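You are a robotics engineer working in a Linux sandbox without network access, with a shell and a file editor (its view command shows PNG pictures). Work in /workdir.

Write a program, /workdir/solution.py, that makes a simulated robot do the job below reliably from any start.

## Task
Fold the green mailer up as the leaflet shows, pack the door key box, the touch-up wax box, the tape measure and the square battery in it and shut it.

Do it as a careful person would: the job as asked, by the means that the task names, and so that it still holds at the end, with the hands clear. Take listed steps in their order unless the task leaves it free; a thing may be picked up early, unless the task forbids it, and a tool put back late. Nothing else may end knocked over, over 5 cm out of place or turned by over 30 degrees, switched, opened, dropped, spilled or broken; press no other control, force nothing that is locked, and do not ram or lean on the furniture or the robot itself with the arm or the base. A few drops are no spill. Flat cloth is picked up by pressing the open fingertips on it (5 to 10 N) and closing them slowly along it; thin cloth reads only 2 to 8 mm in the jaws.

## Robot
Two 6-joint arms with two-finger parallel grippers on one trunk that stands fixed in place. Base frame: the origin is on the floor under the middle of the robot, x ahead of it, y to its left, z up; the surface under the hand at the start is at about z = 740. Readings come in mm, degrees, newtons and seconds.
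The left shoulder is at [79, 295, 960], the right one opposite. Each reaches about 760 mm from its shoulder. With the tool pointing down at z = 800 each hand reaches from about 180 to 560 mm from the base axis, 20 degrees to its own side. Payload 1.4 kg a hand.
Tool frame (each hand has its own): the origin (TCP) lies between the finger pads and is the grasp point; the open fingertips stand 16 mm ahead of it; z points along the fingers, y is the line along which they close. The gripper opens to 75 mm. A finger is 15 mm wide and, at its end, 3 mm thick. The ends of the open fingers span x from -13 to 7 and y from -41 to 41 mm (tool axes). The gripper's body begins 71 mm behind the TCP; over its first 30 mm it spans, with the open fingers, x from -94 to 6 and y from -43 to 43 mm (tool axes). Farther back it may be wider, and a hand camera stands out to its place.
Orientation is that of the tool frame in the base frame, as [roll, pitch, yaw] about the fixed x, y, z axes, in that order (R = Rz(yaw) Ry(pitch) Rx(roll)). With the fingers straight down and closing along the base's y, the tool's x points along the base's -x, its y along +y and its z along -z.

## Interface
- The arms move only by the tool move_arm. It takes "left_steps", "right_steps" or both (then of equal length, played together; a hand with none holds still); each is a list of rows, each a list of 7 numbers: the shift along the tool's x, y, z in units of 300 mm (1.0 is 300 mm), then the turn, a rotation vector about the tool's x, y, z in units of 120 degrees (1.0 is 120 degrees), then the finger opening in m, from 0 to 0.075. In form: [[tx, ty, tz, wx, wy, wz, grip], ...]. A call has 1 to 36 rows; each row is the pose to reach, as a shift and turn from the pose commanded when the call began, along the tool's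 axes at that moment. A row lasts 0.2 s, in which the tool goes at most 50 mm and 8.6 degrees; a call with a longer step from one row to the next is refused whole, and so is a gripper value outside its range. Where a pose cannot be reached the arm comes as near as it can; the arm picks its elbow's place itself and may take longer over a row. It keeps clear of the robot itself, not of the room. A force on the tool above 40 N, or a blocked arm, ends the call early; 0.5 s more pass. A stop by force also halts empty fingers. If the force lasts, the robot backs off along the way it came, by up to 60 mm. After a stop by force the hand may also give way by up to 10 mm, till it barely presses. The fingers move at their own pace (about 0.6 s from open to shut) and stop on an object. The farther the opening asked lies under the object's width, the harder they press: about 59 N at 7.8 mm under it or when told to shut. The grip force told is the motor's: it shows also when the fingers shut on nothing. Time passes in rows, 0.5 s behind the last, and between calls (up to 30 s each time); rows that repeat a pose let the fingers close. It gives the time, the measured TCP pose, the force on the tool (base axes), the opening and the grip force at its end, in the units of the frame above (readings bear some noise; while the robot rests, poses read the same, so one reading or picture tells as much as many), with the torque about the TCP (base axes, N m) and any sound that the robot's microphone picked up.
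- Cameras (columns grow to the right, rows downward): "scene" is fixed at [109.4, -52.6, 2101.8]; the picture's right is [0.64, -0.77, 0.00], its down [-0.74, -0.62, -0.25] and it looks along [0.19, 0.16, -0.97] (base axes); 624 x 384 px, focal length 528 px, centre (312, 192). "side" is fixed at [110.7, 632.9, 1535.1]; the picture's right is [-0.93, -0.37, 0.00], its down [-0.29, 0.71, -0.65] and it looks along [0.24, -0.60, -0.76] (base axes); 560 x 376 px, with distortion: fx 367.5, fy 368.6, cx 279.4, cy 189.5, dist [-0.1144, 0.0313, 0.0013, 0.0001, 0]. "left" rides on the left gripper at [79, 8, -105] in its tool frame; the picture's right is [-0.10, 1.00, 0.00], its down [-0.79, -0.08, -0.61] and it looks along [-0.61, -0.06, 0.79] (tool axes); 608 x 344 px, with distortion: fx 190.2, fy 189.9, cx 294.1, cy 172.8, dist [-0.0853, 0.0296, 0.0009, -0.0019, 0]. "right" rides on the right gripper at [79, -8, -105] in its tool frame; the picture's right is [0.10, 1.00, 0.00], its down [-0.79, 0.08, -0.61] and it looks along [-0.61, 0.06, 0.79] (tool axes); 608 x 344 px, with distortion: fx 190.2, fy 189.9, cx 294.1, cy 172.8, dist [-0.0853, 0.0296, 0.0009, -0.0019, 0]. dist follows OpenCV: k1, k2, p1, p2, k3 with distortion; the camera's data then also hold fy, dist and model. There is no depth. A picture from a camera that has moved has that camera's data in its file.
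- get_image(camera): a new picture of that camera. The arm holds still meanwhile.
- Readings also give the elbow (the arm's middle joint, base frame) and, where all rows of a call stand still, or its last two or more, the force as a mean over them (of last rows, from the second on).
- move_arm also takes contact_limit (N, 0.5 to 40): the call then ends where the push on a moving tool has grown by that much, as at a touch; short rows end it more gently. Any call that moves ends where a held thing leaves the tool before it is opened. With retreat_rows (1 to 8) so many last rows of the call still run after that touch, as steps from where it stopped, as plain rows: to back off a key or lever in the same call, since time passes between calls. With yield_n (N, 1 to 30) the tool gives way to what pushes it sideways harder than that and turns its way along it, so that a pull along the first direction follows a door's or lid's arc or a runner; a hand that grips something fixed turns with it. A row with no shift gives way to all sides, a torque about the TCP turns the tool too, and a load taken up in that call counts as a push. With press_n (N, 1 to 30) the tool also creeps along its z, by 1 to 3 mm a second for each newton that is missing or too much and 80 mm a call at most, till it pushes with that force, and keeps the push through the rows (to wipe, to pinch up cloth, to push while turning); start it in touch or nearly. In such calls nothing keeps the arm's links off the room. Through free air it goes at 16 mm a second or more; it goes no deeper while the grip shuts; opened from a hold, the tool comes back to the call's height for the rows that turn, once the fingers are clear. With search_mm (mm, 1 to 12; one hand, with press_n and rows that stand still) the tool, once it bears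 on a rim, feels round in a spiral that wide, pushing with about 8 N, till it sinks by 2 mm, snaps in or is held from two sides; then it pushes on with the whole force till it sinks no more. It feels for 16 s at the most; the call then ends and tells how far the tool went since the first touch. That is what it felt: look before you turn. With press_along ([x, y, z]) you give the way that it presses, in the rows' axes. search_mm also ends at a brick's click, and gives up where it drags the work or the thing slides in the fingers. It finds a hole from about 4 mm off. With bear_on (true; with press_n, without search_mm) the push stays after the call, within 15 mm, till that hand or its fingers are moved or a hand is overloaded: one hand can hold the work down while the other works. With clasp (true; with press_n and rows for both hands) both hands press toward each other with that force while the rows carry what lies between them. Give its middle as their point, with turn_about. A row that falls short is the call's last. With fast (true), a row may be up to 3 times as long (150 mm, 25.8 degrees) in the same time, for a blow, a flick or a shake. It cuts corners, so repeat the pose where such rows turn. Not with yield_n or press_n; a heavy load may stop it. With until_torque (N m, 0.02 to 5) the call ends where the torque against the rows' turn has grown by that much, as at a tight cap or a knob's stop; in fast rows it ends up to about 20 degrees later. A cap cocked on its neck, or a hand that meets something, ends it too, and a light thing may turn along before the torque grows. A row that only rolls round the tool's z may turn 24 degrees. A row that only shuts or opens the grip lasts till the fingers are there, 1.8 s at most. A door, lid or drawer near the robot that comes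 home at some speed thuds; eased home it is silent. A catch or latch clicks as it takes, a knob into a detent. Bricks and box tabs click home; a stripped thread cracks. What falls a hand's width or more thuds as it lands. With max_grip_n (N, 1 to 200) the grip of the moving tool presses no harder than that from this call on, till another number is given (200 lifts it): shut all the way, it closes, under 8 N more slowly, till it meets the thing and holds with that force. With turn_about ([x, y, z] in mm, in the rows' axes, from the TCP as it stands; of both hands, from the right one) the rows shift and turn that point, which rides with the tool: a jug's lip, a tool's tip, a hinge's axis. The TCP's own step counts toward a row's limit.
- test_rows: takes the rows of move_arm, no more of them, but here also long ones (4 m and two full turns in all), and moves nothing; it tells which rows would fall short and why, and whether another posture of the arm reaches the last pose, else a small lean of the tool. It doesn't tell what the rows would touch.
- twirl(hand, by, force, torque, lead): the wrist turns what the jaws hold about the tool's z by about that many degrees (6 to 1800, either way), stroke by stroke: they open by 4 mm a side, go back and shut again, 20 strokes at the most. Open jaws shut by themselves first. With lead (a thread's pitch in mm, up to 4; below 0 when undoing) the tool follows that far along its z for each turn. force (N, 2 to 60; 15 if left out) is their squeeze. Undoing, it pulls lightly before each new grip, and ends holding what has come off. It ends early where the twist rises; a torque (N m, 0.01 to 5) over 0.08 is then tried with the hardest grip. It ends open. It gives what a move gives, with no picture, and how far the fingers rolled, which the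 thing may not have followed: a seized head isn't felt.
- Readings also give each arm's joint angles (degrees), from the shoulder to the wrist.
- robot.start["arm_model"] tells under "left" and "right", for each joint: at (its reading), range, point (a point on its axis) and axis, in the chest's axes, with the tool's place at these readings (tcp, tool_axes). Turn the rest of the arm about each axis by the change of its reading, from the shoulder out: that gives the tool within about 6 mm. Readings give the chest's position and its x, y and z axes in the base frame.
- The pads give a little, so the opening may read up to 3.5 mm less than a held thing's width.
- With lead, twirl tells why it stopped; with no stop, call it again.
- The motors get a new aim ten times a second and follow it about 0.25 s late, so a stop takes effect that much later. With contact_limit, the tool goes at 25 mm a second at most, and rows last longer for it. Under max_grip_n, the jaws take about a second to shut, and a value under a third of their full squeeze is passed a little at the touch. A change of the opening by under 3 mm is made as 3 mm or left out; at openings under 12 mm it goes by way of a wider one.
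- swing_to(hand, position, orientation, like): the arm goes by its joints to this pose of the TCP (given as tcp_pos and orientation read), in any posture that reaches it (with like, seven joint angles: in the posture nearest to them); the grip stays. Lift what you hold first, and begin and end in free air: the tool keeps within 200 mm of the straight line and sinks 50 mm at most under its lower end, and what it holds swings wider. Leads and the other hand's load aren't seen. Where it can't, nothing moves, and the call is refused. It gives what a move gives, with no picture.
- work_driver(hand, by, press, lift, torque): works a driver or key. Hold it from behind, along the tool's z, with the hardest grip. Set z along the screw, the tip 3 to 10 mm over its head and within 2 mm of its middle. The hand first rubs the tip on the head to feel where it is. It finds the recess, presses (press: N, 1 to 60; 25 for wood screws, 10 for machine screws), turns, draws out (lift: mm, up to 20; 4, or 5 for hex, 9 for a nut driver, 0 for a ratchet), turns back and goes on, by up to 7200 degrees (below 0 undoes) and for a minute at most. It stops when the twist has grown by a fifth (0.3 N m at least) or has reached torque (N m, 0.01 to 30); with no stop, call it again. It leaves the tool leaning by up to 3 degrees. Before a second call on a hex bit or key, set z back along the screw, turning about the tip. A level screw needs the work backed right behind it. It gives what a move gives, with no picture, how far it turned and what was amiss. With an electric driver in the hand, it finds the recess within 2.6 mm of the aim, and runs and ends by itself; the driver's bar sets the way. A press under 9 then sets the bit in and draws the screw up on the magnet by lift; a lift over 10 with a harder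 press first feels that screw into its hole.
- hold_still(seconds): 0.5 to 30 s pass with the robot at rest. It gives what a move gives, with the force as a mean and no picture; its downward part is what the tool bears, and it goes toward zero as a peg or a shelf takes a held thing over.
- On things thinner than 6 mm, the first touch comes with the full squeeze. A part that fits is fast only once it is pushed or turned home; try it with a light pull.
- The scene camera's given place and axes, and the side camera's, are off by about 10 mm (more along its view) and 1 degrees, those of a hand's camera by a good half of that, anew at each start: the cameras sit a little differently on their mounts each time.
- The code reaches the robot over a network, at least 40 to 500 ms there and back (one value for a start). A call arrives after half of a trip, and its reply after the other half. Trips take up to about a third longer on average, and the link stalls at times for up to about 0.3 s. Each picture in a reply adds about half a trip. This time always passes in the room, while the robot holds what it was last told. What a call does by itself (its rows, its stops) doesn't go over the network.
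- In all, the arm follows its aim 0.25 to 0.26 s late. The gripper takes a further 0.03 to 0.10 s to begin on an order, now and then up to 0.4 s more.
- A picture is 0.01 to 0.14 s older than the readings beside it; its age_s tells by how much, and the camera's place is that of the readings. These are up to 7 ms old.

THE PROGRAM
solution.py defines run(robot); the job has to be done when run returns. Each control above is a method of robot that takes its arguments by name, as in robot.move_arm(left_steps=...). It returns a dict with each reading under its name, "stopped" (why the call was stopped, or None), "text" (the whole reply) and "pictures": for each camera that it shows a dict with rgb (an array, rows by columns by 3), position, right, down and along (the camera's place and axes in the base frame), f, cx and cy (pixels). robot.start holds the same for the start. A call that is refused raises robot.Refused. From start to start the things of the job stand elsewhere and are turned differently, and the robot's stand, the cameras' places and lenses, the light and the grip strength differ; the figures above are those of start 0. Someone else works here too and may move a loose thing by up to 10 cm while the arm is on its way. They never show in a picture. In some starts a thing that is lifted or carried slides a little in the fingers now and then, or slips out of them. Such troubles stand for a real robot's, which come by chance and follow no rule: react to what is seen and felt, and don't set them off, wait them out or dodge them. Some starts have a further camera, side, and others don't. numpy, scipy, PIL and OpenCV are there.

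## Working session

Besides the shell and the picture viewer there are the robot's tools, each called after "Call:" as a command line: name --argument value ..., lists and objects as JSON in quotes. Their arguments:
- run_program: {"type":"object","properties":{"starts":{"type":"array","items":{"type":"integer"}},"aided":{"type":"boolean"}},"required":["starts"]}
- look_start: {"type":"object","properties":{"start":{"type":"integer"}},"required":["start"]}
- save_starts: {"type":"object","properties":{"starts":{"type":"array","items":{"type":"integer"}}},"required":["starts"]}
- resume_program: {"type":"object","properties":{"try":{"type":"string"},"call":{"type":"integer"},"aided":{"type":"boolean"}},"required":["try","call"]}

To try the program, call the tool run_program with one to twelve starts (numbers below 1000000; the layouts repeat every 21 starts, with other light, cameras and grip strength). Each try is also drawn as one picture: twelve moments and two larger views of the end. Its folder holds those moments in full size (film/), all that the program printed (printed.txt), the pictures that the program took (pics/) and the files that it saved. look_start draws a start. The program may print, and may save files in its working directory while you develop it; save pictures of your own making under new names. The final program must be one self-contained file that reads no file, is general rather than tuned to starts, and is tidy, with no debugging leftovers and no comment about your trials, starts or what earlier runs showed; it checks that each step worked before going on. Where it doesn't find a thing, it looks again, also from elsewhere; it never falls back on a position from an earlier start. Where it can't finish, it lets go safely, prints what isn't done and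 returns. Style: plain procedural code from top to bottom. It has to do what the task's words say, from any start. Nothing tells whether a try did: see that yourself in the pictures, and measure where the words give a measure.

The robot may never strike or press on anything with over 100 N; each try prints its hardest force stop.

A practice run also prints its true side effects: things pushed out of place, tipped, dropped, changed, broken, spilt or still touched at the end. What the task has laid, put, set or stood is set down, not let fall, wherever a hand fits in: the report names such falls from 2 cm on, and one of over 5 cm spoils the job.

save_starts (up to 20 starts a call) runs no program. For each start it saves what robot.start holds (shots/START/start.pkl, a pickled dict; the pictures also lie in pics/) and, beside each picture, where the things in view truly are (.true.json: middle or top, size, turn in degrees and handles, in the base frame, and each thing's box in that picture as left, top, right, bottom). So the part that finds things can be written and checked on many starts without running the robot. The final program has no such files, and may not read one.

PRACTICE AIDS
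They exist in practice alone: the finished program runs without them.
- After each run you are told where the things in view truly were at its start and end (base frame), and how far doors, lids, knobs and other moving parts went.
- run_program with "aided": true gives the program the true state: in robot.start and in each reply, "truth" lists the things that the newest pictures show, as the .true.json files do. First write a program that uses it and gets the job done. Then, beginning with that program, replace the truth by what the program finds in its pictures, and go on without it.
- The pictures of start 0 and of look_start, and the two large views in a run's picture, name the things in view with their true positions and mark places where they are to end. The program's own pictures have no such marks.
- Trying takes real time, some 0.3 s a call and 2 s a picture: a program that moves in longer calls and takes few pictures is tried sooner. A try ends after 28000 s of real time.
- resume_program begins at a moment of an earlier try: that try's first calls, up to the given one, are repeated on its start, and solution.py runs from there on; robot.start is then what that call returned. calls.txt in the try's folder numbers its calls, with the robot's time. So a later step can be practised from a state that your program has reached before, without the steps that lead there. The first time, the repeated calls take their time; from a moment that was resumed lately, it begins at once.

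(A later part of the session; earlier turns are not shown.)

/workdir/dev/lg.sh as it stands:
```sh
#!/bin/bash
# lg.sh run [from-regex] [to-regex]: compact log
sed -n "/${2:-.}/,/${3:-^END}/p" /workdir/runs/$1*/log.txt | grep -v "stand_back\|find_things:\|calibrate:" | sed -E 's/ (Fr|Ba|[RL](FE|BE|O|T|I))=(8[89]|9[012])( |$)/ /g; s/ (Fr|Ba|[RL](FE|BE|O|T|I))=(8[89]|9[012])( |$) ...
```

Call:
run_program --starts '[5,17,19,22,29,32,41,44]' --aided true

```text
start 5: the program ran to its end; ended at 878 s after 429 calls; force stops 0; side effects: none; picture: runs/054_start5/film.png
truly, at the start (base frame, mm): green mailer middle [459.0, 2.0, 741.0], turned -113.0 degrees; door key box middle [462.0, 392.0, 748.0], turned -3.0 degrees; green mailer inside top [463.0, 1.0, 743.0], turned -113.0 degrees; touch-up wax box middle [582.0, 304.0, 748.0], turned 98.0 degrees; tape measure middle [521.0, -241.0, 748.0], turned -108.0 degrees; square battery middle [354.0, -264.0, 748.0], turned -130.0 degrees; green mailer left front ear middle [426.0, 134.0, 741.0], turned to -0.0 degrees (shut 90.0, open 0.0); green mailer front wall middle [383.0, 34.0, 741.0], turned to 0.0 degrees (shut 90.0, open 0.0); green mailer right front ear middle [342.0, -66.0, 741.0], turned to -0.0 degrees (shut 90.0, open 0.0); green mailer left outer wall middle [505.0, 111.0, 741.0], turned to -0.0 degrees (shut 90.0, open 0.0); green mailer right inner wall middle [389.0, -165.0, 741.0], turned to 0.0 degrees (shut 90.0, open 0.0); green mailer right wall top middle [401.0, -136.0, 741.0], turned to 0.0 degrees (shut 90.0, open 0.0); green mailer right outer wall middle [414.0, -106.0, 741.0], turned to -0.0 degrees (shut 90.0, open 0.0); green mailer left wall top middle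 [517.0, 140.0, 741.0], turned to 0.0 degrees (shut 90.0, open 0.0); green mailer left inner wall middle [530.0, 170.0, 741.0], turned to 0.0 degrees (shut 90.0, open 0.0); green mailer right back ear middle [492.0, -129.0, 741.0], turned to 0.0 degrees (shut 90.0, open 0.0)
truly, at the end (base frame, mm): green mailer middle [372.0, -1.0, 741.0], turned -73.0 degrees; door key box middle [462.0, 392.0, 748.0], turned -3.0 degrees; green mailer inside top [375.0, 0.0, 743.0], turned -73.0 degrees; touch-up wax box middle [361.0, 348.0, 748.0], turned -166.0 degrees; tape measure middle [498.0, -342.0, 748.0], turned -87.0 degrees; square battery middle [376.0, -341.0, 748.0], turned -179.0 degrees; green mailer left lid wing middle [404.0, 111.0, 852.0], turned to -1.4 degrees (shut 90.0, open 0.0); green mailer left inner wall middle [336.0, 120.0, 812.0], turned to 55.9 degrees (shut 90.0, open 0.0); green mailer right lid wing middle [459.0, -77.0, 852.0], turned to 0.1 degrees (shut 90.0, open 0.0); green mailer left wall top middle [333.0, 128.0, 782.0], turned to 13.1 degrees (shut 90.0, open 0.0); green mailer tuck flap middle [440.0, 20.0, 929.0], turned to 0.3 degrees (shut 90.0, open 0.0); green mailer right wall top middle [396.0, -82.0, 799.0], turned to 91.6 degrees (shut 90.0, open 0.0); green mailer left back ear middle [377.0, 90.0, 770.0], turned to 87.8 degrees (shut 90.0, open 0.0); green mailer left outer wall middle [340.0, 105.0, 761.0], turned to 41.0 degrees (shut 90.0, open 0.0); green mailer lid middle [431.0, 17.0, 852.0], turned to -5.7 degrees (shut 90.0, open 0.0); green mailer right front ear middle [367.0, -91.0, 769.0], turned to 89.5 degrees (shut 90.0, open 0.0)
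truly, parts that move: green mailer left front ear turns from 90 (shut) to 0 (open) degrees: -0 at the start, -4.9 to 172 on the way, 97.8 at the end; green mailer front wall turns from 90 (shut) to 0 (open) degrees: 0 at the start, 0 to 138.3 on the way, 89.8 at the end; green mailer right front ear turns from 90 (shut) to 0 (open) degrees: -0 at the start, -4.9 to 172 on the way, 89.5 at the end; green mailer left outer wall turns from 90 (shut) to 0 (open) degrees: -0 at the start, -0 to 90.3 on the way, 41 at the end; green mailer right inner wall turns from 90 (shut) to 0 (open) degrees: 0 at the start, 0 to 104.6 on the way, 87.7 at the end; green mailer right wall top turns from 90 (shut) to 0 (open) degrees: 0 at the start, 0 to 98.2 on the way, 91.6 at the end; green mailer right outer wall turns from 90 (shut) to 0 (open) degrees: -0 at the start, -0.3 to 90.7 on the way, 89.5 at the end; green mailer left wall top turns from 90 (shut) to 0 (open) degrees: 0 at the start, -3.1 to 97.5 on the way, 13.1 at the end
Not done: the mailer is not to be made out. The mailer is not packed and shut.

start 17: the program ran to its end; ended at 1178 s after 529 calls; force stops 0; side effects: none; picture: runs/054_start17/film.png
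truly, at the start (base frame, mm): green mailer middle [426.0, 62.0, 741.0], turned 111.0 degrees; door key box middle [343.0, 474.0, 748.0], turned 165.0 degrees; green mailer inside top [422.0, 61.0, 743.0], turned 111.0 degrees; touch-up wax box middle [275.0, 203.0, 748.0], turned -168.0 degrees; tape measure middle [331.0, -240.0, 748.0], turned -97.0 degrees; square battery middle [376.0, -145.0, 748.0], turned 112.0 degrees; green mailer left lid wing middle [306.0, -88.0, 741.0], turned to 0.0 degrees (shut 90.0, open 0.0); green mailer right inner wall middle [362.0, 232.0, 741.0], turned to 0.0 degrees (shut 90.0, open 0.0); green mailer right wall top middle [373.0, 203.0, 741.0], turned to 0.0 degrees (shut 90.0, open 0.0); green mailer left back ear middle [388.0, -68.0, 741.0], turned to 0.0 degrees (shut 90.0, open 0.0); green mailer right outer wall middle [384.0, 172.0, 741.0], turned to -0.0 degrees (shut 90.0, open 0.0); green mailer right back ear middle [311.0, 135.0, 741.0], turned to 0.0 degrees (shut 90.0, open 0.0); green mailer lid middle [272.0, 4.0, 741.0], turned to -0.0 degrees (shut 90.0, open 0.0); green mailer back wall middle [348.0, 33.0, 741.0], turned to -0.0 degrees (shut 90.0, open 0.0); green mailer tuck flap middle [199.0, -23.0, 741.0], turned to -0.0 degrees (shut 90.0, open 0.0); green mailer left outer wall middle [467.0, -48.0, 741.0], turned to -0.0 degrees (shut 90.0, open 0.0)
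truly, at the end (base frame, mm): green mailer middle [394.0, -2.0, 741.0], turned -92.0 degrees; door key box middle [399.0, 52.0, 751.0], turned 178.0 degrees; green mailer inside top [398.0, -2.0, 743.0], turned -92.0 degrees; touch-up wax box middle [405.0, 6.0, 751.0], turned 178.0 degrees; tape measure middle [417.0, -49.0, 751.0], turned 178.0 degrees; square battery middle [376.0, -47.0, 751.0], turned -90.0 degrees; green mailer right wall top middle [391.0, -87.0, 799.0], turned to 93.5 degrees (shut 90.0, open 0.0); green mailer left wall top middle [398.0, 84.0, 799.0], turned to 94.2 degrees (shut 90.0, open 0.0); green mailer right outer wall middle [391.0, -90.0, 771.0], turned to 89.5 degrees (shut 90.0, open 0.0); green mailer left outer wall middle [398.0, 87.0, 771.0], turned to 89.5 degrees (shut 90.0, open 0.0); green mailer right lid wing middle [392.0, -76.0, 777.0], turned to 95.8 degrees (shut 90.0, open 0.0); green mailer right back ear middle [421.0, -88.0, 769.0], turned to 89.5 degrees (shut 90.0, open 0.0); green mailer right inner wall middle [391.0, -83.0, 771.0], turned to 85.8 degrees (shut 90.0, open 0.0); green mailer left lid wing middle [398.0, 76.0, 776.0], turned to 89.4 degrees (shut 90.0, open 0.0); green mailer right front ear middle [360.0, -85.0, 769.0], turned to 89.5 degrees (shut 90.0, open 0.0); green mailer left front ear middle [367.0, 85.0, 769.0], turned to 89.5 degrees (shut 90.0, open 0.0)
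truly, parts that move: green mailer left lid wing turns from 90 (shut) to 0 (open) degrees: 0 at the start, 0 to 159.6 on the way, 89.4 at the end; green mailer right inner wall turns from 90 (shut) to 0 (open) degrees: 0 at the start, 0 to 103.3 on the way, 85.8 at the end; green mailer right wall top turns from 90 (shut) to 0 (open) degrees: 0 at the start, -0.1 to 98 on the way, 93.5 at the end; green mailer left back ear turns from 90 (shut) to 0 (open) degrees: 0 at the start, -21.1 to 155.3 on the way, 89.5 at the end; green mailer right outer wall turns from 90 (shut) to 0 (open) degrees: -0 at the start, -0 to 90.6 on the way, 89.5 at the end; green mailer right back ear turns from 90 (shut) to 0 (open) degrees: 0 at the start, -9.1 to 157.1 on the way, 89.5 at the end; green mailer lid turns from 90 (shut) to 0 (open) degrees: -0 at the start, -13 to 91.5 on the way, 91 at the end; green mailer back wall turns from 90 (shut) to 0 (open) degrees: -0 at the start, -0 to 145.3 on the way, 91.1 at the end
Trouble with packing the touch-up wax box: the touch-up wax box is no longer where it was.
The mailer is folded, packed and shut.

start 19: the program ran to its end; ended at 1087 s after 521 calls; force stops 0; side effects: none; picture: runs/054_start19/film.png
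truly, at the start (base frame, mm): green mailer middle [430.0, -11.0, 741.0], turned 31.0 degrees; door key box middle [458.0, 314.0, 748.0], turned -109.0 degrees; green mailer inside top [428.0, -7.0, 743.0], turned 31.0 degrees; touch-up wax box middle [365.0, 317.0, 748.0], turned -28.0 degrees; tape measure middle [425.0, -243.0, 748.0], turned -143.0 degrees; square battery middle [504.0, -155.0, 748.0], turned -123.0 degrees; green mailer lid middle [344.0, 129.0, 741.0], turned to -0.0 degrees (shut 90.0, open 0.0); green mailer tuck flap middle [304.0, 196.0, 741.0], turned to -0.0 degrees (shut 90.0, open 0.0); green mailer left lid wing middle [260.0, 79.0, 741.0], turned to 0.0 degrees (shut 90.0, open 0.0); green mailer back wall middle [387.0, 60.0, 741.0], turned to -0.0 degrees (shut 90.0, open 0.0); green mailer left back ear middle [295.0, 2.0, 741.0], turned to 0.0 degrees (shut 90.0, open 0.0); green mailer right lid wing middle [428.0, 181.0, 741.0], turned to 0.0 degrees (shut 90.0, open 0.0); green mailer right back ear middle [480.0, 116.0, 741.0], turned to 0.0 degrees (shut 90.0, open 0.0); green mailer left outer wall middle [330.0, -72.0, 741.0], turned to -0.0 degrees (shut 90.0, open 0.0); green mailer left wall top middle [302.0, -89.0, 741.0], turned to 0.0 degrees (shut 90.0, open 0.0); green mailer left inner wall middle [275.0, -106.0, 741.0], turned to 0.0 degrees (shut 90.0, open 0.0)
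truly, at the end (base frame, mm): green mailer middle [383.0, -2.0, 741.0], turned -91.0 degrees; door key box middle [388.0, 44.0, 751.0], turned 178.0 degrees; green mailer inside top [387.0, -2.0, 743.0], turned -91.0 degrees; touch-up wax box middle [388.0, 1.0, 751.0], turned -3.0 degrees; tape measure middle [402.0, -50.0, 751.0], turned -92.0 degrees; square battery middle [362.0, -48.0, 751.0], turned -91.0 degrees; green mailer right wall top middle [381.0, -87.0, 799.0], turned to 93.0 degrees (shut 90.0, open 0.0); green mailer left wall top middle [384.0, 83.0, 799.0], turned to 94.1 degrees (shut 90.0, open 0.0); green mailer right outer wall middle [381.0, -90.0, 771.0], turned to 89.5 degrees (shut 90.0, open 0.0); green mailer right lid wing middle [382.0, -78.0, 776.0], turned to 92.4 degrees (shut 90.0, open 0.0); green mailer right back ear middle [411.0, -87.0, 769.0], turned to 89.5 degrees (shut 90.0, open 0.0); green mailer left outer wall middle [384.0, 87.0, 771.0], turned to 89.5 degrees (shut 90.0, open 0.0); green mailer right inner wall middle [381.0, -83.0, 771.0], turned to 86.3 degrees (shut 90.0, open 0.0); green mailer right front ear middle [350.0, -86.0, 769.0], turned to 89.5 degrees (shut 90.0, open 0.0); green mailer left lid wing middle [385.0, 73.0, 776.0], turned to 96.3 degrees (shut 90.0, open 0.0); green mailer left inner wall middle [384.0, 80.0, 771.0], turned to 85.1 degrees (shut 90.0, open 0.0)
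truly, parts that move: green mailer lid turns from 90 (shut) to 0 (open) degrees: -0 at the start, -15.1 to 91.5 on the way, 91.3 at the end; green mailer tuck flap turns from 90 (shut) to 0 (open) degrees: -0 at the start, -0 to 131.6 on the way, 88.2 at the end; green mailer left lid wing turns from 90 (shut) to 0 (open) degrees: 0 at the start, -1.4 to 172 on the way, 96.3 at the end; green mailer back wall turns from 90 (shut) to 0 (open) degrees: -0 at the start, -0.1 to 146.3 on the way, 91.1 at the end; green mailer left back ear turns from 90 (shut) to 0 (open) degrees: 0 at the start, -10.7 to 157.9 on the way, 89.5 at the end; green mailer right lid wing turns from 90 (shut) to 0 (open) degrees: 0 at the start, -0.6 to 165.6 on the way, 92.4 at the end; green mailer right back ear turns from 90 (shut) to 0 (open) degrees: 0 at the start, -23.6 to 155.1 on the way, 89.5 at the end; green mailer left outer wall turns from 90 (shut) to 0 (open) degrees: -0 at the start, -0 to 90.6 on the way, 89.5 at the end
The mailer is folded, packed and shut.

start 22: the program ran to its end; ended at 1053 s after 469 calls; force stops 0; side effects: none; picture: runs/054_start22/film.png
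truly, at the start (base frame, mm): green mailer middle [326.0, -55.0, 741.0], turned -68.0 degrees; door key box middle [317.0, 206.0, 748.0], turned -113.0 degrees; green mailer inside top [330.0, -53.0, 743.0], turned -68.0 degrees; touch-up wax box middle [403.0, 155.0, 748.0], turned 34.0 degrees; tape measure middle [398.0, -315.0, 748.0], turned 16.0 degrees; square battery middle [273.0, -340.0, 748.0], turned -33.0 degrees; green mailer right wall top middle [382.0, -194.0, 741.0], turned to 0.0 degrees (shut 90.0, open 0.0); green mailer left back ear middle [362.0, 76.0, 741.0], turned to 0.0 degrees (shut 90.0, open 0.0); green mailer right outer wall middle [370.0, -164.0, 741.0], turned to -0.0 degrees (shut 90.0, open 0.0); green mailer left outer wall middle [283.0, 54.0, 741.0], turned to -0.0 degrees (shut 90.0, open 0.0); green mailer right front ear middle [291.0, -186.0, 741.0], turned to -0.0 degrees (shut 90.0, open 0.0); green mailer left wall top middle [271.0, 85.0, 741.0], turned to 0.0 degrees (shut 90.0, open 0.0); green mailer right inner wall middle [393.0, -223.0, 741.0], turned to 0.0 degrees (shut 90.0, open 0.0); green mailer left inner wall middle [259.0, 114.0, 741.0], turned to 0.0 degrees (shut 90.0, open 0.0); green mailer left lid wing middle [443.0, 98.0, 741.0], turned to 0.0 degrees (shut 90.0, open 0.0); green mailer right back ear middle [442.0, -125.0, 741.0], turned to 0.0 degrees (shut 90.0, open 0.0)
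truly, at the end (base frame, mm): green mailer middle [408.0, -8.0, 741.0], turned -93.0 degrees; door key box middle [414.0, 39.0, 751.0], turned 176.0 degrees; green mailer inside top [412.0, -9.0, 743.0], turned -93.0 degrees; touch-up wax box middle [413.0, -6.0, 751.0], turned -5.0 degrees; tape measure middle [426.0, -56.0, 751.0], turned 87.0 degrees; square battery middle [273.0, -340.0, 748.0], turned -33.0 degrees; green mailer right lid wing middle [460.0, -109.0, 853.0], turned to 0.5 degrees (shut 90.0, open 0.0); green mailer left lid wing middle [470.0, 87.0, 853.0], turned to 0.4 degrees (shut 90.0, open 0.0); green mailer right wall top middle [404.0, -93.0, 799.0], turned to 93.4 degrees (shut 90.0, open 0.0); green mailer left wall top middle [413.0, 77.0, 800.0], turned to 90.4 degrees (shut 90.0, open 0.0); green mailer tuck flap middle [468.0, -11.0, 930.0], turned to 0.4 degrees (shut 90.0, open 0.0); green mailer right outer wall middle [404.0, -97.0, 771.0], turned to 89.5 degrees (shut 90.0, open 0.0); green mailer right inner wall middle [404.0, -90.0, 771.0], turned to 85.9 degrees (shut 90.0, open 0.0); green mailer left outer wall middle [413.0, 80.0, 771.0], turned to 89.5 degrees (shut 90.0, open 0.0); green mailer right front ear middle [374.0, -92.0, 769.0], turned to 89.5 degrees (shut 90.0, open 0.0); green mailer right back ear middle [435.0, -95.0, 769.0], turned to 89.5 degrees (shut 90.0, open 0.0)
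truly, parts that move: green mailer right wall top turns from 90 (shut) to 0 (open) degrees: 0 at the start, 0 to 97.9 on the way, 93.4 at the end; green mailer left back ear turns from 90 (shut) to 0 (open) degrees: 0 at the start, -9.7 to 157.7 on the way, 89.5 at the end; green mailer right outer wall turns from 90 (shut) to 0 (open) degrees: -0 at the start, -0 to 90.7 on the way, 89.5 at the end; green mailer left outer wall turns from 90 (shut) to 0 (open) degrees: -0 at the start, -0 to 90.6 on the way, 89.5 at the end; green mailer right front ear turns from 90 (shut) to 0 (open) degrees: -0 at the start, -4.7 to 172 on the way, 89.5 at the end; green mailer left wall top turns from 90 (shut) to 0 (open) degrees: 0 at the start, -0.1 to 98.9 on the way, 90.4 at the end; green mailer right inner wall turns from 90 (shut) to 0 (open) degrees: 0 at the start, 0 to 104.4 on the way, 85.9 at the end; green mailer left inner wall turns from 90 (shut) to 0 (open) degrees: 0 at the start, 0 to 104 on the way, 88.9 at the end
Trouble with packing the square battery: the square battery is out of reach.
Trouble with packing the square battery: the square battery is out of reach.
Trouble with packing the square battery: the square battery is out of reach.
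Trouble with packing the square battery: the square battery is out of reach.
Trouble with packing the square battery: the square battery is out of reach.
Not done: packing the square battery failed. The mailer is not packed and shut.

start 29: the program ran to its end; ended at 1106 s after 560 calls; force stops 0; side effects: none; picture: runs/054_start29/film.png
truly, at the start (base frame, mm): green mailer middle [286.0, -30.0, 741.0], turned -112.0 degrees; door key box middle [371.0, 364.0, 748.0], turned 38.0 degrees; green mailer inside top [289.0, -32.0, 743.0], turned -112.0 degrees; touch-up wax box middle [205.0, 171.0, 748.0], turned 166.0 degrees; tape measure middle [334.0, -246.0, 748.0], turned -125.0 degrees; square battery middle [346.0, -352.0, 748.0], turned 66.0 degrees; green mailer left outer wall middle [329.0, 79.0, 741.0], turned to -0.0 degrees (shut 90.0, open 0.0); green mailer left wall top middle [341.0, 109.0, 741.0], turned to 0.0 degrees (shut 90.0, open 0.0); green mailer right back ear middle [322.0, -161.0, 741.0], turned to 0.0 degrees (shut 90.0, open 0.0); green mailer left inner wall middle [353.0, 139.0, 741.0], turned to 0.0 degrees (shut 90.0, open 0.0); green mailer right lid wing middle [403.0, -182.0, 741.0], turned to 0.0 degrees (shut 90.0, open 0.0); green mailer left front ear middle [250.0, 101.0, 741.0], turned to -0.0 degrees (shut 90.0, open 0.0); green mailer left back ear middle [402.0, 41.0, 741.0], turned to 0.0 degrees (shut 90.0, open 0.0); green mailer right outer wall middle [242.0, -139.0, 741.0], turned to -0.0 degrees (shut 90.0, open 0.0); green mailer back wall middle [363.0, -61.0, 741.0], turned to -0.0 degrees (shut 90.0, open 0.0); green mailer lid middle [439.0, -91.0, 741.0], turned to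 -0.0 degrees (shut 90.0, open 0.0)
truly, at the end (base frame, mm): green mailer middle [387.0, 2.0, 741.0], turned -89.0 degrees; door key box middle [393.0, 51.0, 751.0], turned 0.0 degrees; green mailer inside top [391.0, 2.0, 743.0], turned -89.0 degrees; touch-up wax box middle [394.0, 7.0, 751.0], turned -179.0 degrees; green mailer right wall top middle [389.0, -83.0, 799.0], turned to 92.1 degrees (shut 90.0, open 0.0); green mailer left wall top middle [386.0, 87.0, 799.0], turned to 93.3 degrees (shut 90.0, open 0.0); green mailer right outer wall middle [389.0, -87.0, 771.0], turned to 89.5 degrees (shut 90.0, open 0.0); green mailer right lid wing middle [389.0, -76.0, 776.0], turned to 88.9 degrees (shut 90.0, open 0.0); green mailer right inner wall middle [389.0, -80.0, 771.0], turned to 87.2 degrees (shut 90.0, open 0.0); green mailer left outer wall middle [386.0, 90.0, 771.0], turned to 89.5 degrees (shut 90.0, open 0.0); green mailer right front ear middle [358.0, -84.0, 769.0], turned to 89.5 degrees (shut 90.0, open 0.0); green mailer right back ear middle [419.0, -83.0, 769.0], turned to 89.5 degrees (shut 90.0, open 0.0); green mailer left lid wing middle [387.0, 77.0, 776.0], turned to 94.5 degrees (shut 90.0, open 0.0); green mailer left inner wall middle [386.0, 83.0, 771.0], turned to 85.9 degrees (shut 90.0, open 0.0); green mailer left front ear middle [355.0, 86.0, 769.0], turned to 89.5 degrees (shut 90.0, open 0.0); green mailer left back ear middle [416.0, 87.0, 769.0], turned to 89.5 degrees (shut 90.0, open 0.0)
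truly, parts that move: green mailer left outer wall turns from 90 (shut) to 0 (open) degrees: -0 at the start, -0.4 to 90.6 on the way, 89.5 at the end; green mailer left wall top turns from 90 (shut) to 0 (open) degrees: 0 at the start, -0.1 to 98.1 on the way, 93.3 at the end; green mailer right back ear turns from 90 (shut) to 0 (open) degrees: 0 at the start, -8.4 to 155.3 on the way, 89.5 at the end; green mailer left inner wall turns from 90 (shut) to 0 (open) degrees: 0 at the start, 0 to 102.9 on the way, 85.9 at the end; green mailer right lid wing turns from 90 (shut) to 0 (open) degrees: 0 at the start, 0 to 156.6 on the way, 88.9 at the end; green mailer left front ear turns from 90 (shut) to 0 (open) degrees: -0 at the start, -6 to 172 on the way, 89.5 at the end; green mailer left back ear turns from 90 (shut) to 0 (open) degrees: 0 at the start, -20 to 156.5 on the way, 89.5 at the end; green mailer right outer wall turns from 90 (shut) to 0 (open) degrees: -0 at the start, -0 to 90.5 on the way, 89.5 at the end
Trouble with packing the square battery: stopped in row 1 (right hand): the held thing left the tool; the commanded pose is now the measured one.
The mailer is folded, packed and shut.

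start 32: the program ran to its end; ended at 1530 s after 622 calls; force stops 1, the hardest at 40 N; side effects: none; picture: runs/054_start32/film.png
truly, at the start (base frame, mm): green mailer middle [469.0, 136.0, 741.0], turned 179.0 degrees; door key box middle [395.0, 387.0, 748.0], turned 0.0 degrees; green mailer inside top [469.0, 132.0, 743.0], turned 179.0 degrees; touch-up wax box middle [521.0, 399.0, 748.0], turned 165.0 degrees; tape measure middle [532.0, -152.0, 748.0], turned 99.0 degrees; square battery middle [340.0, -327.0, 748.0], turned -6.0 degrees; green mailer right front ear middle [362.0, 220.0, 741.0], turned to -0.0 degrees (shut 90.0, open 0.0); green mailer right wall top middle [319.0, 140.0, 741.0], turned to 0.0 degrees (shut 90.0, open 0.0); green mailer right inner wall middle [287.0, 140.0, 741.0], turned to 0.0 degrees (shut 90.0, open 0.0); green mailer right outer wall middle [351.0, 139.0, 741.0], turned to 0.0 degrees (shut 90.0, open 0.0); green mailer front wall middle [471.0, 219.0, 741.0], turned to -0.0 degrees (shut 90.0, open 0.0); green mailer right back ear middle [359.0, 57.0, 741.0], turned to 0.0 degrees (shut 90.0, open 0.0); green mailer left front ear middle [579.0, 216.0, 741.0], turned to -0.0 degrees (shut 90.0, open 0.0); green mailer back wall middle [467.0, 53.0, 741.0], turned to 0.0 degrees (shut 90.0, open 0.0); green mailer left outer wall middle [586.0, 134.0, 741.0], turned to -0.0 degrees (shut 90.0, open 0.0); green mailer right lid wing middle [367.0, -26.0, 742.0], turned to -0.0 degrees (shut 90.0, open 0.0)
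truly, at the end (base frame, mm): green mailer middle [387.0, 1.0, 741.0], turned -90.0 degrees; door key box middle [395.0, 51.0, 751.0], turned -2.0 degrees; green mailer inside top [391.0, 1.0, 743.0], turned -90.0 degrees; touch-up wax box middle [393.0, 6.0, 751.0], turned 179.0 degrees; tape measure middle [411.0, -46.0, 751.0], turned 89.0 degrees; square battery middle [369.0, -43.0, 751.0], turned 89.0 degrees; green mailer right wall top middle [388.0, -84.0, 799.0], turned to 91.3 degrees (shut 90.0, open 0.0); green mailer left wall top middle [387.0, 86.0, 799.0], turned to 93.1 degrees (shut 90.0, open 0.0); green mailer right lid wing middle [385.0, -73.0, 790.0], turned to 96.6 degrees (shut 90.0, open 0.0); green mailer left lid wing middle [385.0, 77.0, 790.0], turned to 93.5 degrees (shut 90.0, open 0.0); green mailer right outer wall middle [388.0, -87.0, 771.0], turned to 89.5 degrees (shut 90.0, open 0.0); green mailer left outer wall middle [387.0, 90.0, 771.0], turned to 89.5 degrees (shut 90.0, open 0.0); green mailer right inner wall middle [388.0, -80.0, 771.0], turned to 88.0 degrees (shut 90.0, open 0.0); green mailer right back ear middle [418.0, -84.0, 769.0], turned to 89.5 degrees (shut 90.0, open 0.0); green mailer right front ear middle [357.0, -84.0, 769.0], turned to 89.5 degrees (shut 90.0, open 0.0); green mailer left inner wall middle [387.0, 83.0, 771.0], turned to 86.2 degrees (shut 90.0, open 0.0)
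truly, parts that move: green mailer right front ear turns from 90 (shut) to 0 (open) degrees: -0 at the start, -6.7 to 172 on the way, 89.5 at the end; green mailer right wall top turns from 90 (shut) to 0 (open) degrees: 0 at the start, -0.1 to 98.3 on the way, 91.3 at the end; green mailer right inner wall turns from 90 (shut) to 0 (open) degrees: 0 at the start, -0.1 to 104.7 on the way, 88 at the end; green mailer right outer wall turns from 90 (shut) to 0 (open) degrees: 0 at the start, 0 to 90.7 on the way, 89.5 at the end; green mailer front wall turns from 90 (shut) to 0 (open) degrees: -0 at the start, -0 to 139.2 on the way, 89.4 at the end; green mailer right back ear turns from 90 (shut) to 0 (open) degrees: 0 at the start, -8.8 to 154.8 on the way, 89.5 at the end; green mailer left front ear turns from 90 (shut) to 0 (open) degrees: -0 at the start, -6.7 to 172 on the way, 89.5 at the end; green mailer back wall turns from 90 (shut) to 0 (open) degrees: 0 at the start, -0.2 to 145.1 on the way, 89 at the end
Trouble with closing the right side wall: stopped in row 2 (right hand): the force on the tool passed its limit at 40 N (the readings are from after the stop); the commanded pose is now the measured one.
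Trouble with closing the left side wall: stopped in row 2 (right hand): the arm was blocked (forearm on the other arm); the commanded pose is now the measured one.
The mailer is folded, packed and shut.

start 41: the program ran to its end; ended at 1091 s after 544 calls; force stops 0; side effects: none; picture: runs/054_start41/film.png
truly, at the start (base frame, mm): green mailer middle [321.0, 58.0, 741.0], turned 23.0 degrees; door key box middle [461.0, 366.0, 748.0], turned 31.0 degrees; green mailer inside top [320.0, 62.0, 743.0], turned 23.0 degrees; touch-up wax box middle [230.0, 424.0, 748.0], turned -126.0 degrees; tape measure middle [523.0, -140.0, 748.0], turned -144.0 degrees; square battery middle [187.0, -117.0, 748.0], turned 64.0 degrees; green mailer left front ear middle [252.0, -59.0, 741.0], turned to -0.0 degrees (shut 90.0, open 0.0); green mailer right lid wing middle [349.0, 248.0, 741.0], turned to 0.0 degrees (shut 90.0, open 0.0); green mailer lid middle [258.0, 210.0, 741.0], turned to -0.0 degrees (shut 90.0, open 0.0); green mailer left outer wall middle [213.0, 13.0, 741.0], turned to -0.0 degrees (shut 90.0, open 0.0); green mailer front wall middle [353.0, -18.0, 741.0], turned to 0.0 degrees (shut 90.0, open 0.0); green mailer tuck flap middle [229.0, 282.0, 741.0], turned to -0.0 degrees (shut 90.0, open 0.0); green mailer left wall top middle [183.0, 1.0, 741.0], turned to -0.0 degrees (shut 90.0, open 0.0); green mailer left inner wall middle [154.0, -12.0, 741.0], turned to 0.0 degrees (shut 90.0, open 0.0); green mailer right back ear middle [391.0, 175.0, 741.0], turned to 0.0 degrees (shut 90.0, open 0.0); green mailer back wall middle [290.0, 135.0, 741.0], turned to -0.0 degrees (shut 90.0, open 0.0)
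truly, at the end (base frame, mm): green mailer middle [401.0, -3.0, 741.0], turned -90.0 degrees; door key box middle [405.0, 47.0, 751.0], turned -1.0 degrees; touch-up wax box middle [406.0, 3.0, 751.0], turned 178.0 degrees; square battery middle [381.0, -47.0, 751.0], turned -90.0 degrees; green mailer right wall top middle [400.0, -88.0, 799.0], turned to 93.3 degrees (shut 90.0, open 0.0); green mailer left wall top middle [401.0, 82.0, 799.0], turned to 94.3 degrees (shut 90.0, open 0.0); green mailer right lid wing middle [398.0, -80.0, 788.0], turned to 88.9 degrees (shut 90.0, open 0.0); green mailer left lid wing middle [399.0, 72.0, 788.0], turned to 95.8 degrees (shut 90.0, open 0.0); green mailer right outer wall middle [400.0, -91.0, 771.0], turned to 89.5 degrees (shut 90.0, open 0.0); green mailer left outer wall middle [401.0, 86.0, 771.0], turned to 89.5 degrees (shut 90.0, open 0.0); green mailer right inner wall middle [400.0, -84.0, 771.0], turned to 86.0 degrees (shut 90.0, open 0.0); green mailer left inner wall middle [401.0, 79.0, 771.0], turned to 85.0 degrees (shut 90.0, open 0.0); green mailer right back ear middle [430.0, -88.0, 769.0], turned to 89.5 degrees (shut 90.0, open 0.0); green mailer left back ear middle [431.0, 82.0, 769.0], turned to 89.5 degrees (shut 90.0, open 0.0); green mailer lid middle [403.0, -3.0, 809.0], turned to 79.7 degrees (shut 90.0, open 0.0); green mailer tuck flap middle [350.0, -3.0, 792.0], turned to 97.8 degrees (shut 90.0, open 0.0)
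truly, parts that move: green mailer left front ear turns from 90 (shut) to 0 (open) degrees: -0 at the start, -4 to 172 on the way, 89.5 at the end; green mailer right lid wing turns from 90 (shut) to 0 (open) degrees: 0 at the start, 0 to 158.7 on the way, 88.9 at the end; green mailer lid turns from 90 (shut) to 0 (open) degrees: -0 at the start, -14.1 to 80.2 on the way, 79.7 at the end; green mailer left outer wall turns from 90 (shut) to 0 (open) degrees: -0 at the start, -0 to 90.5 on the way, 89.5 at the end; green mailer front wall turns from 90 (shut) to 0 (open) degrees: 0 at the start, 0 to 137.7 on the way, 89.3 at the end; green mailer tuck flap turns from 90 (shut) to 0 (open) degrees: -0 at the start, -0 to 133.9 on the way, 97.8 at the end; green mailer left wall top turns from 90 (shut) to 0 (open) degrees: -0 at the start, -0 to 98.2 on the way, 94.3 at the end; green mailer left inner wall turns from 90 (shut) to 0 (open) degrees: 0 at the start, 0 to 103.4 on the way, 85 at the end
Trouble with packing the door key box: the door key box is no longer where it was.
The mailer is folded, packed and shut.

start 44: the program ran to its end; ended at 1043 s after 529 calls; force stops 0; side effects: none; picture: runs/054_start44/film.png
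truly, at the start (base frame, mm): green mailer middle [460.0, 10.0, 741.0], turned -78.0 degrees; door key box middle [363.0, 311.0, 748.0], turned 59.0 degrees; green mailer inside top [464.0, 11.0, 743.0], turned -78.0 degrees; touch-up wax box middle [528.0, 296.0, 748.0], turned 35.0 degrees; tape measure middle [610.0, -193.0, 748.0], turned 87.0 degrees; square battery middle [387.0, -222.0, 748.0], turned -152.0 degrees; green mailer left front ear middle [357.0, 99.0, 741.0], turned to -0.0 degrees (shut 90.0, open 0.0); green mailer left wall top middle [428.0, 156.0, 741.0], turned to 0.0 degrees (shut 90.0, open 0.0); green mailer left outer wall middle [435.0, 125.0, 741.0], turned to -0.0 degrees (shut 90.0, open 0.0); green mailer left inner wall middle [421.0, 187.0, 741.0], turned to 0.0 degrees (shut 90.0, open 0.0); green mailer front wall middle [379.0, -8.0, 741.0], turned to 0.0 degrees (shut 90.0, open 0.0); green mailer left back ear middle [517.0, 133.0, 741.0], turned to 0.0 degrees (shut 90.0, open 0.0); green mailer right front ear middle [403.0, -114.0, 741.0], turned to -0.0 degrees (shut 90.0, open 0.0); green mailer back wall middle [541.0, 27.0, 741.0], turned to -0.0 degrees (shut 90.0, open 0.0); green mailer right outer wall middle [484.0, -105.0, 741.0], turned to -0.0 degrees (shut 90.0, open 0.0); green mailer left lid wing middle [600.0, 140.0, 741.0], turned to 0.0 degrees (shut 90.0, open 0.0)
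truly, at the end (base frame, mm): green mailer middle [378.0, 0.0, 741.0], turned -90.0 degrees; door key box middle [382.0, 51.0, 751.0], turned -2.0 degrees; green mailer inside top [382.0, 0.0, 743.0], turned -90.0 degrees; touch-up wax box middle [384.0, 6.0, 751.0], turned -1.0 degrees; tape measure middle [397.0, -48.0, 751.0], turned 89.0 degrees; square battery middle [358.0, -46.0, 751.0], turned -90.0 degrees; green mailer right wall top middle [378.0, -85.0, 799.0], turned to 94.0 degrees (shut 90.0, open 0.0); green mailer left wall top middle [379.0, 85.0, 799.0], turned to 93.7 degrees (shut 90.0, open 0.0); green mailer right outer wall middle [378.0, -88.0, 771.0], turned to 89.5 degrees (shut 90.0, open 0.0); green mailer left outer wall middle [379.0, 89.0, 771.0], turned to 89.5 degrees (shut 90.0, open 0.0); green mailer right lid wing middle [378.0, -77.0, 776.0], turned to 90.2 degrees (shut 90.0, open 0.0); green mailer right inner wall middle [378.0, -81.0, 771.0], turned to 85.3 degrees (shut 90.0, open 0.0); green mailer right back ear middle [407.0, -85.0, 769.0], turned to 89.5 degrees (shut 90.0, open 0.0); green mailer left lid wing middle [379.0, 77.0, 776.0], turned to 90.0 degrees (shut 90.0, open 0.0); green mailer right front ear middle [347.0, -85.0, 769.0], turned to 89.5 degrees (shut 90.0, open 0.0); green mailer left inner wall middle [379.0, 81.0, 771.0], turned to 85.6 degrees (shut 90.0, open 0.0)
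truly, parts that move: green mailer left front ear turns from 90 (shut) to 0 (open) degrees: -0 at the start, -3.9 to 172 on the way, 89.5 at the end; green mailer left wall top turns from 90 (shut) to 0 (open) degrees: 0 at the start, 0 to 99.3 on the way, 93.7 at the end; green mailer left outer wall turns from 90 (shut) to 0 (open) degrees: -0 at the start, -0.5 to 90.5 on the way, 89.5 at the end; green mailer left inner wall turns from 90 (shut) to 0 (open) degrees: 0 at the start, 0 to 100.7 on the way, 85.6 at the end; green mailer front wall turns from 90 (shut) to 0 (open) degrees: 0 at the start, 0 to 137.6 on the way, 89.2 at the end; green mailer left back ear turns from 90 (shut) to 0 (open) degrees: 0 at the start, -11.1 to 156.9 on the way, 89.5 at the end; green mailer right front ear turns from 90 (shut) to 0 (open) degrees: -0 at the start, -3.9 to 172 on the way, 89.5 at the end; green mailer back wall turns from 90 (shut) to 0 (open) degrees: -0 at the start, -0 to 146.5 on the way, 91.3 at the end
The mailer is folded, packed and shut.
```

```bash
cd /workdir; W=160 dev/lg.sh 054_start41 "ATTEMPT packing the door" | grep "THING\|SPOT\|PRINT\|ATTEMPT\|put_down\|SURVEY" | cut -c1-150 | head -40;  W=160 dev/lg.sh 054_start41 "ATTEMPT shutting"
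```

```text
ATTEMPT packing the door key box call 351 t739
 SPOT door key box 0.5 [408.7 334.   28.7] true [410.3 330.3  29.9]
PRINT Trouble with packing the door key box: the door key box is no longer where it was.
SURVEY 359 (398,-11,-91) err [-1.3  0.1  0.8] LFE=90 RBE=90/90 RO=90/90 LO=90/90 RT=90/94 LT=90/95 RI=90/86 cpu 1.1
THING door key box [400.3 324.7  29.7] true [402.3 324.3  29.9] [748.   0.] in box [-335.2   -5.5]
 SPOT door key box 1.8 [400.3 325.3  29.7] true [402.3 324.3  29.9]
SURVEY 368 (399,-9,-91) err [-0.9  2.1  0.6] LFE=90 LBE=90/90 RO=90/90 LO=90/90 RT=90/94 LT=90/95 RI=90/86 LI=90/85 cpu 0.6
370 t772 put_down:2 l(-47,3,35) w39/23 F(0,-1,2) box(400,-11,-92) LO=90 RT=94 LT=95 RI=86 LI=85
371 t774 put_down:3 l(-46,5,17) w39/24 F(0,-1,3) box(400,-11,-92) RO=90 LT=95 RI=86 LI=85
372 t776 put_down:6 l(-46,5,16) w47 F(0,-2,3) box(401,-11,-92) RO=90 LT=95 RI=86 LI=85
373 t777 put_down:7 l(-47,4,36) w47 F(0,0,-4) box(401,-11,-92) LO=90 RT=94 LT=95 RI=86 LI=85
374 t778 put_down:8 l(-43,7,94) w47 F(-1,-1,-3) box(401,-11,-92) LO=90 RT=94 LT=95 LI=85
SURVEY 379 (399,-10,-91) err [-2.1  0.3  0.9] LFE=90 RBE=90/90 RO=90/90 LO=90/90 RT=90/94 LT=90/95 RI=90/86 cpu 1.1
THING door key box [404.7  38.   -1. ] true [404.9  37.3  -2.1] [751.   0.] in box [-48.5   5. ]
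ATTEMPT packing the touch-up wax box call 379 t783
 SPOT touch-up wax box 2.8 [219.7 428.   53.4] true [ 226.4  426.6 -126.1]
387 t799 put_down:2 l(-357,-55,28) w28/20 F(1,0,2) box(401,-11,-92) RT=94 LT=95 RI=86 LI=85
388 t801 put_down:3 l(-357,-53,8) w28/21 F(1,1,2) box(401,-11,-92) RT=94 LT=95 RI=86 LI=85
389 t802 put_down:6 l(-357,-55,7) w42 F(1,0,2) box(401,-11,-92) RT=94 LT=95 RI=86 LI=85
390 t804 put_down:7 l(-356,-55,30) w42 F(1,1,-3) box(401,-11,-92) RT=94 LT=95 RI=86 LI=85
391 t805 put_down:8 l(-357,-53,85) w42 F(0,0,-3) box(401,-11,-92) RT=94 LT=95 RI=86
SURVEY 395 (398,-11,-91) err [-2.5  0.1  0.9] LFE=90 RBE=90/90 RO=90/90 LO=90/90 RT=90/94 LT=90/95 RI=90/86 cpu 1.1
THING touch-up wax box [352.3 344.7   0. ] true [356.3 344.4 179.9] [748.   0.] in box [-354.2  -53.2]
 SPOT touch-up wax box 3.0 [351.3 347.7   1. ] true [356.3 344.4 179.9]
SURVEY 404 (399,-9,-91) err [-1.8  1.8  0.7] LFE=90 LBE=90/90 RO=90/90 LO=90/90 RT=90/94 LT=90/95 RI=90/86 LI=90/85 cpu 0.5
406 t827 put_down:2 l(-5,4,31) w27/21 F(1,0,3) box(401,-11,-92) RO=90 RT=94 LT=95 RI=86 LI=85
407 t829 put_down:3 l(-4,4,13) w27/20 F(1,0,4) box(401,-11,-92) LBE=90 RT=94 LT=95 RI=86 LI=85
408 t830 put_down:6 l(-4,6,12) w35 F(0,-1,2) box(401,-11,-92) LBE=90 RT=94 LT=95 RI=86 LI=85
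409 t831 put_down:7 l(-5,6,32) w35 F(-1,1,-3) box(401,-11,-92) RO=90 RT=94 LT=95 RI=86 LI=85
410 t833 put_down:8 l(-1,7,90) w35 F(0,0,-3) box(401,-11,-91) RT=94 LT=95 RI=86 LI=85
SURVEY 415 (399,-10,-91) err [-1.9  0.2  0. ] LFE=90 RBE=90/90 RO=90/90 LO=90/90 RT=90/94 LT=90/95 RI=90/86 cpu 0.8
THING touch-up wax box [408.7   0.    1. ] true [405.8  -5.7 176.9] [751.   0.] in box [-10.7   9.6]
ATTEMPT packing the tape measure call 415 t838
 SPOT tape measure 3.4 [ 507.3 -349.   -87.4] true [ 508.3 -345.8  -91.1]
SURVEY 424 (399,-11,-91) err [-1.6 -0.4  0.2] LFE=90 RBE=90/90 RO=90/90 LO=90/90 RT=90/94 LT=90/95 RI=90/86 LI=90/85 cpu 0.5
426 t858 put_down:2 r(45,11,36) w43/23 F(1,0,3) box(401,-11,-91) RO=90 RT=94 LT=95 RI=86 LI=85
427 t860 put_down:3 r(44,14,18) w43/22 F(-1,-1,3) box(401,-11,-91) LBE=90 RT=94 RI=86 LI=85
428 t861 put_down:6 r(44,13,17) w51 F(3,-4,2) box(401,-11,-91) LBE=90 RT=94 RI=86 LI=85
429 t862 put_down:7 r(46,12,37) w51 F(1,0,-4) box(401,-11,-91) RO=90 RT=94 LT=95 RI=86 LI=85
430 t864 put_down:8 r(43,15,93) w51 F(1,-1,-3) box(401,-11,-91) RO=90 RT=94 LT=95 RI=86
ATTEMPT shutting the lid call 514 t1040
515 t1048 press_tuck:6 r(153,34,225) w60 F(0,7,2) box(401,0,-90) Tu=53 RW=89 LW=96 RT=93 LT=94 RI=86
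516 t1050 press_tuck:7 r(3,61,223) w60 F(5,-8,-3) box(401,0,-90) Tu=53 RW=89 LW=96 RT=93 LT=94 RI=86
GLANCE 519 (399,1,-89) err [-1.6  0.2  0.8] Li=-2/-1 Tu=53/53
520 t1053 press_tuck:10 r(4,63,198) w60 F(-5,7,2) box(401,0,-90) Tu=54 RW=89 LW=96 RT=93 LT=94 RI=86
521 t1055 press_tuck:12 r(5,56,184) w60 F(-3,4,2) box(401,0,-90) Tu=67 RW=89 LW=96 RT=93 LT=94 RI=86
522 t1056 press_tuck:12 r(9,50,170) w57 F(-1,0,5) box(401,0,-90) Li=5 Tu=82 RW=89 LW=96 RT=93 LT=94 RI=86
523 t1058 press_tuck:12 r(9,45,161) w51 F(0,-2,7) box(401,0,-90) Li=6 Tu=97 RW=89 LW=96 RT=93 LT=94 RI=86
GLANCE 526 (398,0,-89) err [-2.6 -0.6  0.6] Li=6/6 Tu=98/97
527 t1061 shut_lid:5 r(8,42,155) w38 F(1,-3,6) box(401,0,-90) Li=6 Tu=109 RW=89 LW=96 RT=93 LT=94 RI=86
528 t1062 shut_lid:5 r(9,39,145) w34 F(-1,1,5) box(401,0,-90) Li=4 Tu=123 RW=89 LW=96 RT=93 LT=94 RI=86
529 t1064 shut_lid:5 r(6,37,142) w26 F(-3,7,3) box(401,0,-90) Li=5 Tu=134 RW=89 LW=96 RT=93 LT=94 RI=86
530 t1066 shut_lid:5 r(5,18,137) w27/3 F(-1,7,4) box(401,0,-90) Li=16 Tu=132 RW=89 LW=96 RT=93 LT=94 RI=86
531 t1067 shut_lid:5 r(5,-3,125) w27/4 F(-3,4,4) box(401,0,-90) Li=32 Tu=129 RW=89 LW=96 RT=93 LT=94 RI=86
532 t1069 shut_lid:5 r(5,-19,102) w27/4 F(-3,3,2) box(401,0,-90) Li=52 Tu=130 RW=89 LW=96 RT=93 LT=94 RI=86
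533 t1070 shut_lid:5 r(6,-29,84) w27/4 F(1,-1,7) box(401,0,-90) Li=66 Tu=128 RW=89 LW=96 RT=93 LT=94 RI=86
534 t1071 shut_lid:5 r(6,-33,67) w27/4 F(0,0,6) box(401,0,-90) Li=78 Tu=125 RW=89 LW=96 RT=93 LT=94 RI=86
535 t1073 shut_lid:7 r(6,-32,74) w42 F(2,-3,3) box(402,0,-90) Li=72 Tu=102 RW=89 LW=96 RT=93 LT=94 RI=86
536 t1075 shut_lid:7 r(8,-44,74) w56 F(3,-4,4) box(398,0,-90) Li=76 Tu=100 RW=89 LW=96 RT=93 LT=94 RI=86
537 t1077 shut_lid:7 r(9,-49,73) w66 F(2,-4,6) box(397,-1,-90) Li=79 Tu=99 RW=89 LW=96 RT=93 LT=94 RI=86
538 t1078 shut_lid:7 r(8,-50,71) w66 F(2,-1,18) box(397,-1,-90) Li=80 Tu=98 RW=89 LW=96 RT=93 LT=94 RI=86
539 t1082 shut_lid:8 r(10,-49,71) w66 F(3,-4,17) box(397,-1,-90) Li=80 Tu=98 RW=89 LW=97 RT=93 LT=94 RI=86
540 t1086 shut_lid:9 r(7,-52,119) w66 F(0,0,-3) box(397,-1,-90) Li=80 Tu=98 RW=89 LW=96 RT=93 LT=94 RI=86
SURVEY 544 (395,0,-90) err [-2.2  0.7  0.1] Li=90/80 Tu=87/98 RBE=90/90 LBE=90/90 RW=90/89 LW=100/96 RO=90/90 LO=90/90 RT=90/93 LT=90/94 RI=90/86 LI=90/85 cpu 2
PRINT The mailer is folded, packed and shut.
END t1090 calls 544
```

```bash
cd /workdir; W=160 dev/lg.sh 054_start32 "ATTEMPT shutting"; grep "THING" runs/054_start32/log.txt | tail -4;  grep "THING" runs/054_start17/log.txt | tail -5
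```

```text
ATTEMPT shutting the lid call 592 t1467
593 t1475 press_tuck:6 r(155,33,222) w60 F(1,6,2) box(399,0,-89) Tu=53 RW=97 LW=94 LT=93 
594 t1478 press_tuck:7 r(2,64,222) w60 F(5,-8,-5) box(399,0,-89) Tu=53 RW=97 LW=94 LT=93 
GLANCE 597 (405,0,-88) err [ 5.2 -0.4  0.7] Li=-2/-1 Tu=54/53
598 t1483 press_tuck:10 r(6,62,197) w60 F(-4,8,2) box(399,0,-89) Tu=53 RW=97 LW=94 LT=93 
599 t1485 press_tuck:12 r(5,59,183) w60 F(-4,8,3) box(399,0,-89) Tu=65 RW=96 LW=94 LT=93 
600 t1487 press_tuck:12 r(8,52,173) w57 F(-1,-1,6) box(399,0,-89) Li=5 Tu=77 RW=96 LW=94 LT=93 
601 t1488 press_tuck:12 r(7,47,163) w53 F(0,-2,7) box(399,0,-89) Li=6 Tu=96 RW=96 LW=94 LT=93 
GLANCE 604 (402,-1,-89) err [ 2.7 -1.4  0. ] Li=6/6 Tu=97/96
605 t1493 shut_lid:5 r(7,45,157) w38 F(-1,-1,8) box(399,0,-89) Li=6 Tu=111 RW=96 LW=94 LT=93 
606 t1495 shut_lid:5 r(7,37,142) w33 F(0,1,6) box(399,0,-89) Li=4 Tu=129 RW=96 LW=94 LT=93 
607 t1496 shut_lid:5 r(5,37,142) w26 F(-4,7,4) box(400,0,-89) Li=4 Tu=136 RW=96 LW=94 LT=93 
608 t1498 shut_lid:5 r(5,18,137) w27/3 F(-1,6,4) box(399,0,-89) Li=14 Tu=135 RW=96 LW=94 LT=93 
609 t1500 shut_lid:5 r(4,4,128) w26/2 F(-2,5,5) box(399,0,-89) Li=26 Tu=136 RW=96 LW=94 LT=93 
610 t1502 shut_lid:5 r(5,-13,107) w27/3 F(-2,4,4) box(399,0,-89) Li=45 Tu=139 RW=96 LW=94 
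611 t1504 shut_lid:5 r(6,-27,83) w27/4 F(1,-1,6) box(400,0,-89) Li=66 Tu=135 RW=96 LW=94 
612 t1506 shut_lid:5 r(6,-31,66) w27/3 F(0,0,6) box(400,0,-89) Li=79 Tu=134 RW=96 LW=94 
613 t1508 shut_lid:7 r(6,-31,73) w42/3 F(2,-2,3) box(400,0,-89) Li=74 Tu=108 RW=96 LW=94 
614 t1510 shut_lid:7 r(7,-44,74) w56 F(1,-3,2) box(389,-1,-91) Li=75 Tu=101 RW=96 LW=94 
615 t1512 shut_lid:7 r(8,-48,72) w66 F(2,-3,6) box(388,-1,-91) Li=79 Tu=99 RW=96 LW=94 
616 t1514 shut_lid:7 r(8,-47,69) w66 F(1,-1,20) box(388,-1,-91) Li=82 Tu=96 RW=97 LW=94 
617 t1518 shut_lid:8 r(9,-46,69) w66 F(2,-2,16) box(388,-1,-91) Li=83 Tu=95 RW=98 LW=94 
618 t1522 shut_lid:9 r(5,-53,117) w66 F(1,0,-4) box(388,-1,-91) Li=78 Tu=99 RW=97 LW=94 LT=93 
SURVEY 622 (388,-2,-91) err [ 0.2 -0.7  0.2] Li=95 Tu=90 RFE=90/90 RBE=90/90 RW=100/97 LW=100/94 RO=90/90 LO=90/90 RT=90/91 LT=90/93 RI=90/88 LI=90/86 cpu 1.8
PRINT The mailer is folded, packed and shut.
END t1528 calls 622
THING door key box [409.7  51.3  -1. ] true [408.1  52.4  -1.8] [751.   0.] in box [-45.8   5.1]
THING touch-up wax box [409.3  12.   -1. ] true [407.4  10.4 179.2] [751.   0.] in box [-6.9  5.1]
THING tape measure [429.7 -40.7 -89.1] true [427.7 -40.9  89.2] [751.   0.] in box [45.4 23.9]
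THING square battery [389.7 -41.7 -90. ] true [386.7 -40.3  90.2] [751.   0.] in box [ 46.1 -16.2]
THING touch-up wax box [299.7 270.7   1. ] true [ 299.3  272.4 -178.5] [748.   0.] in box [-276.7  -96.3]
THING touch-up wax box [355. 348.   0.] true [ 356.   348.9 -179.5] [748.   0.] in box [-353.2  -40.5]
THING touch-up wax box [405.7   3.7  -1. ] true [404.9   1.5 179.5] [751.   0.] in box [-8.2  8.6]
THING tape measure [424.7 -52.3   4.1] true [ 421.4  -51.7 -178.5] [751.   0.] in box [47.5 23.4]
THING square battery [383.3 -51.7 -86. ] true [380.4 -51.3 -87.5] [751.   0.] in box [ 45.7 -17.6]
```

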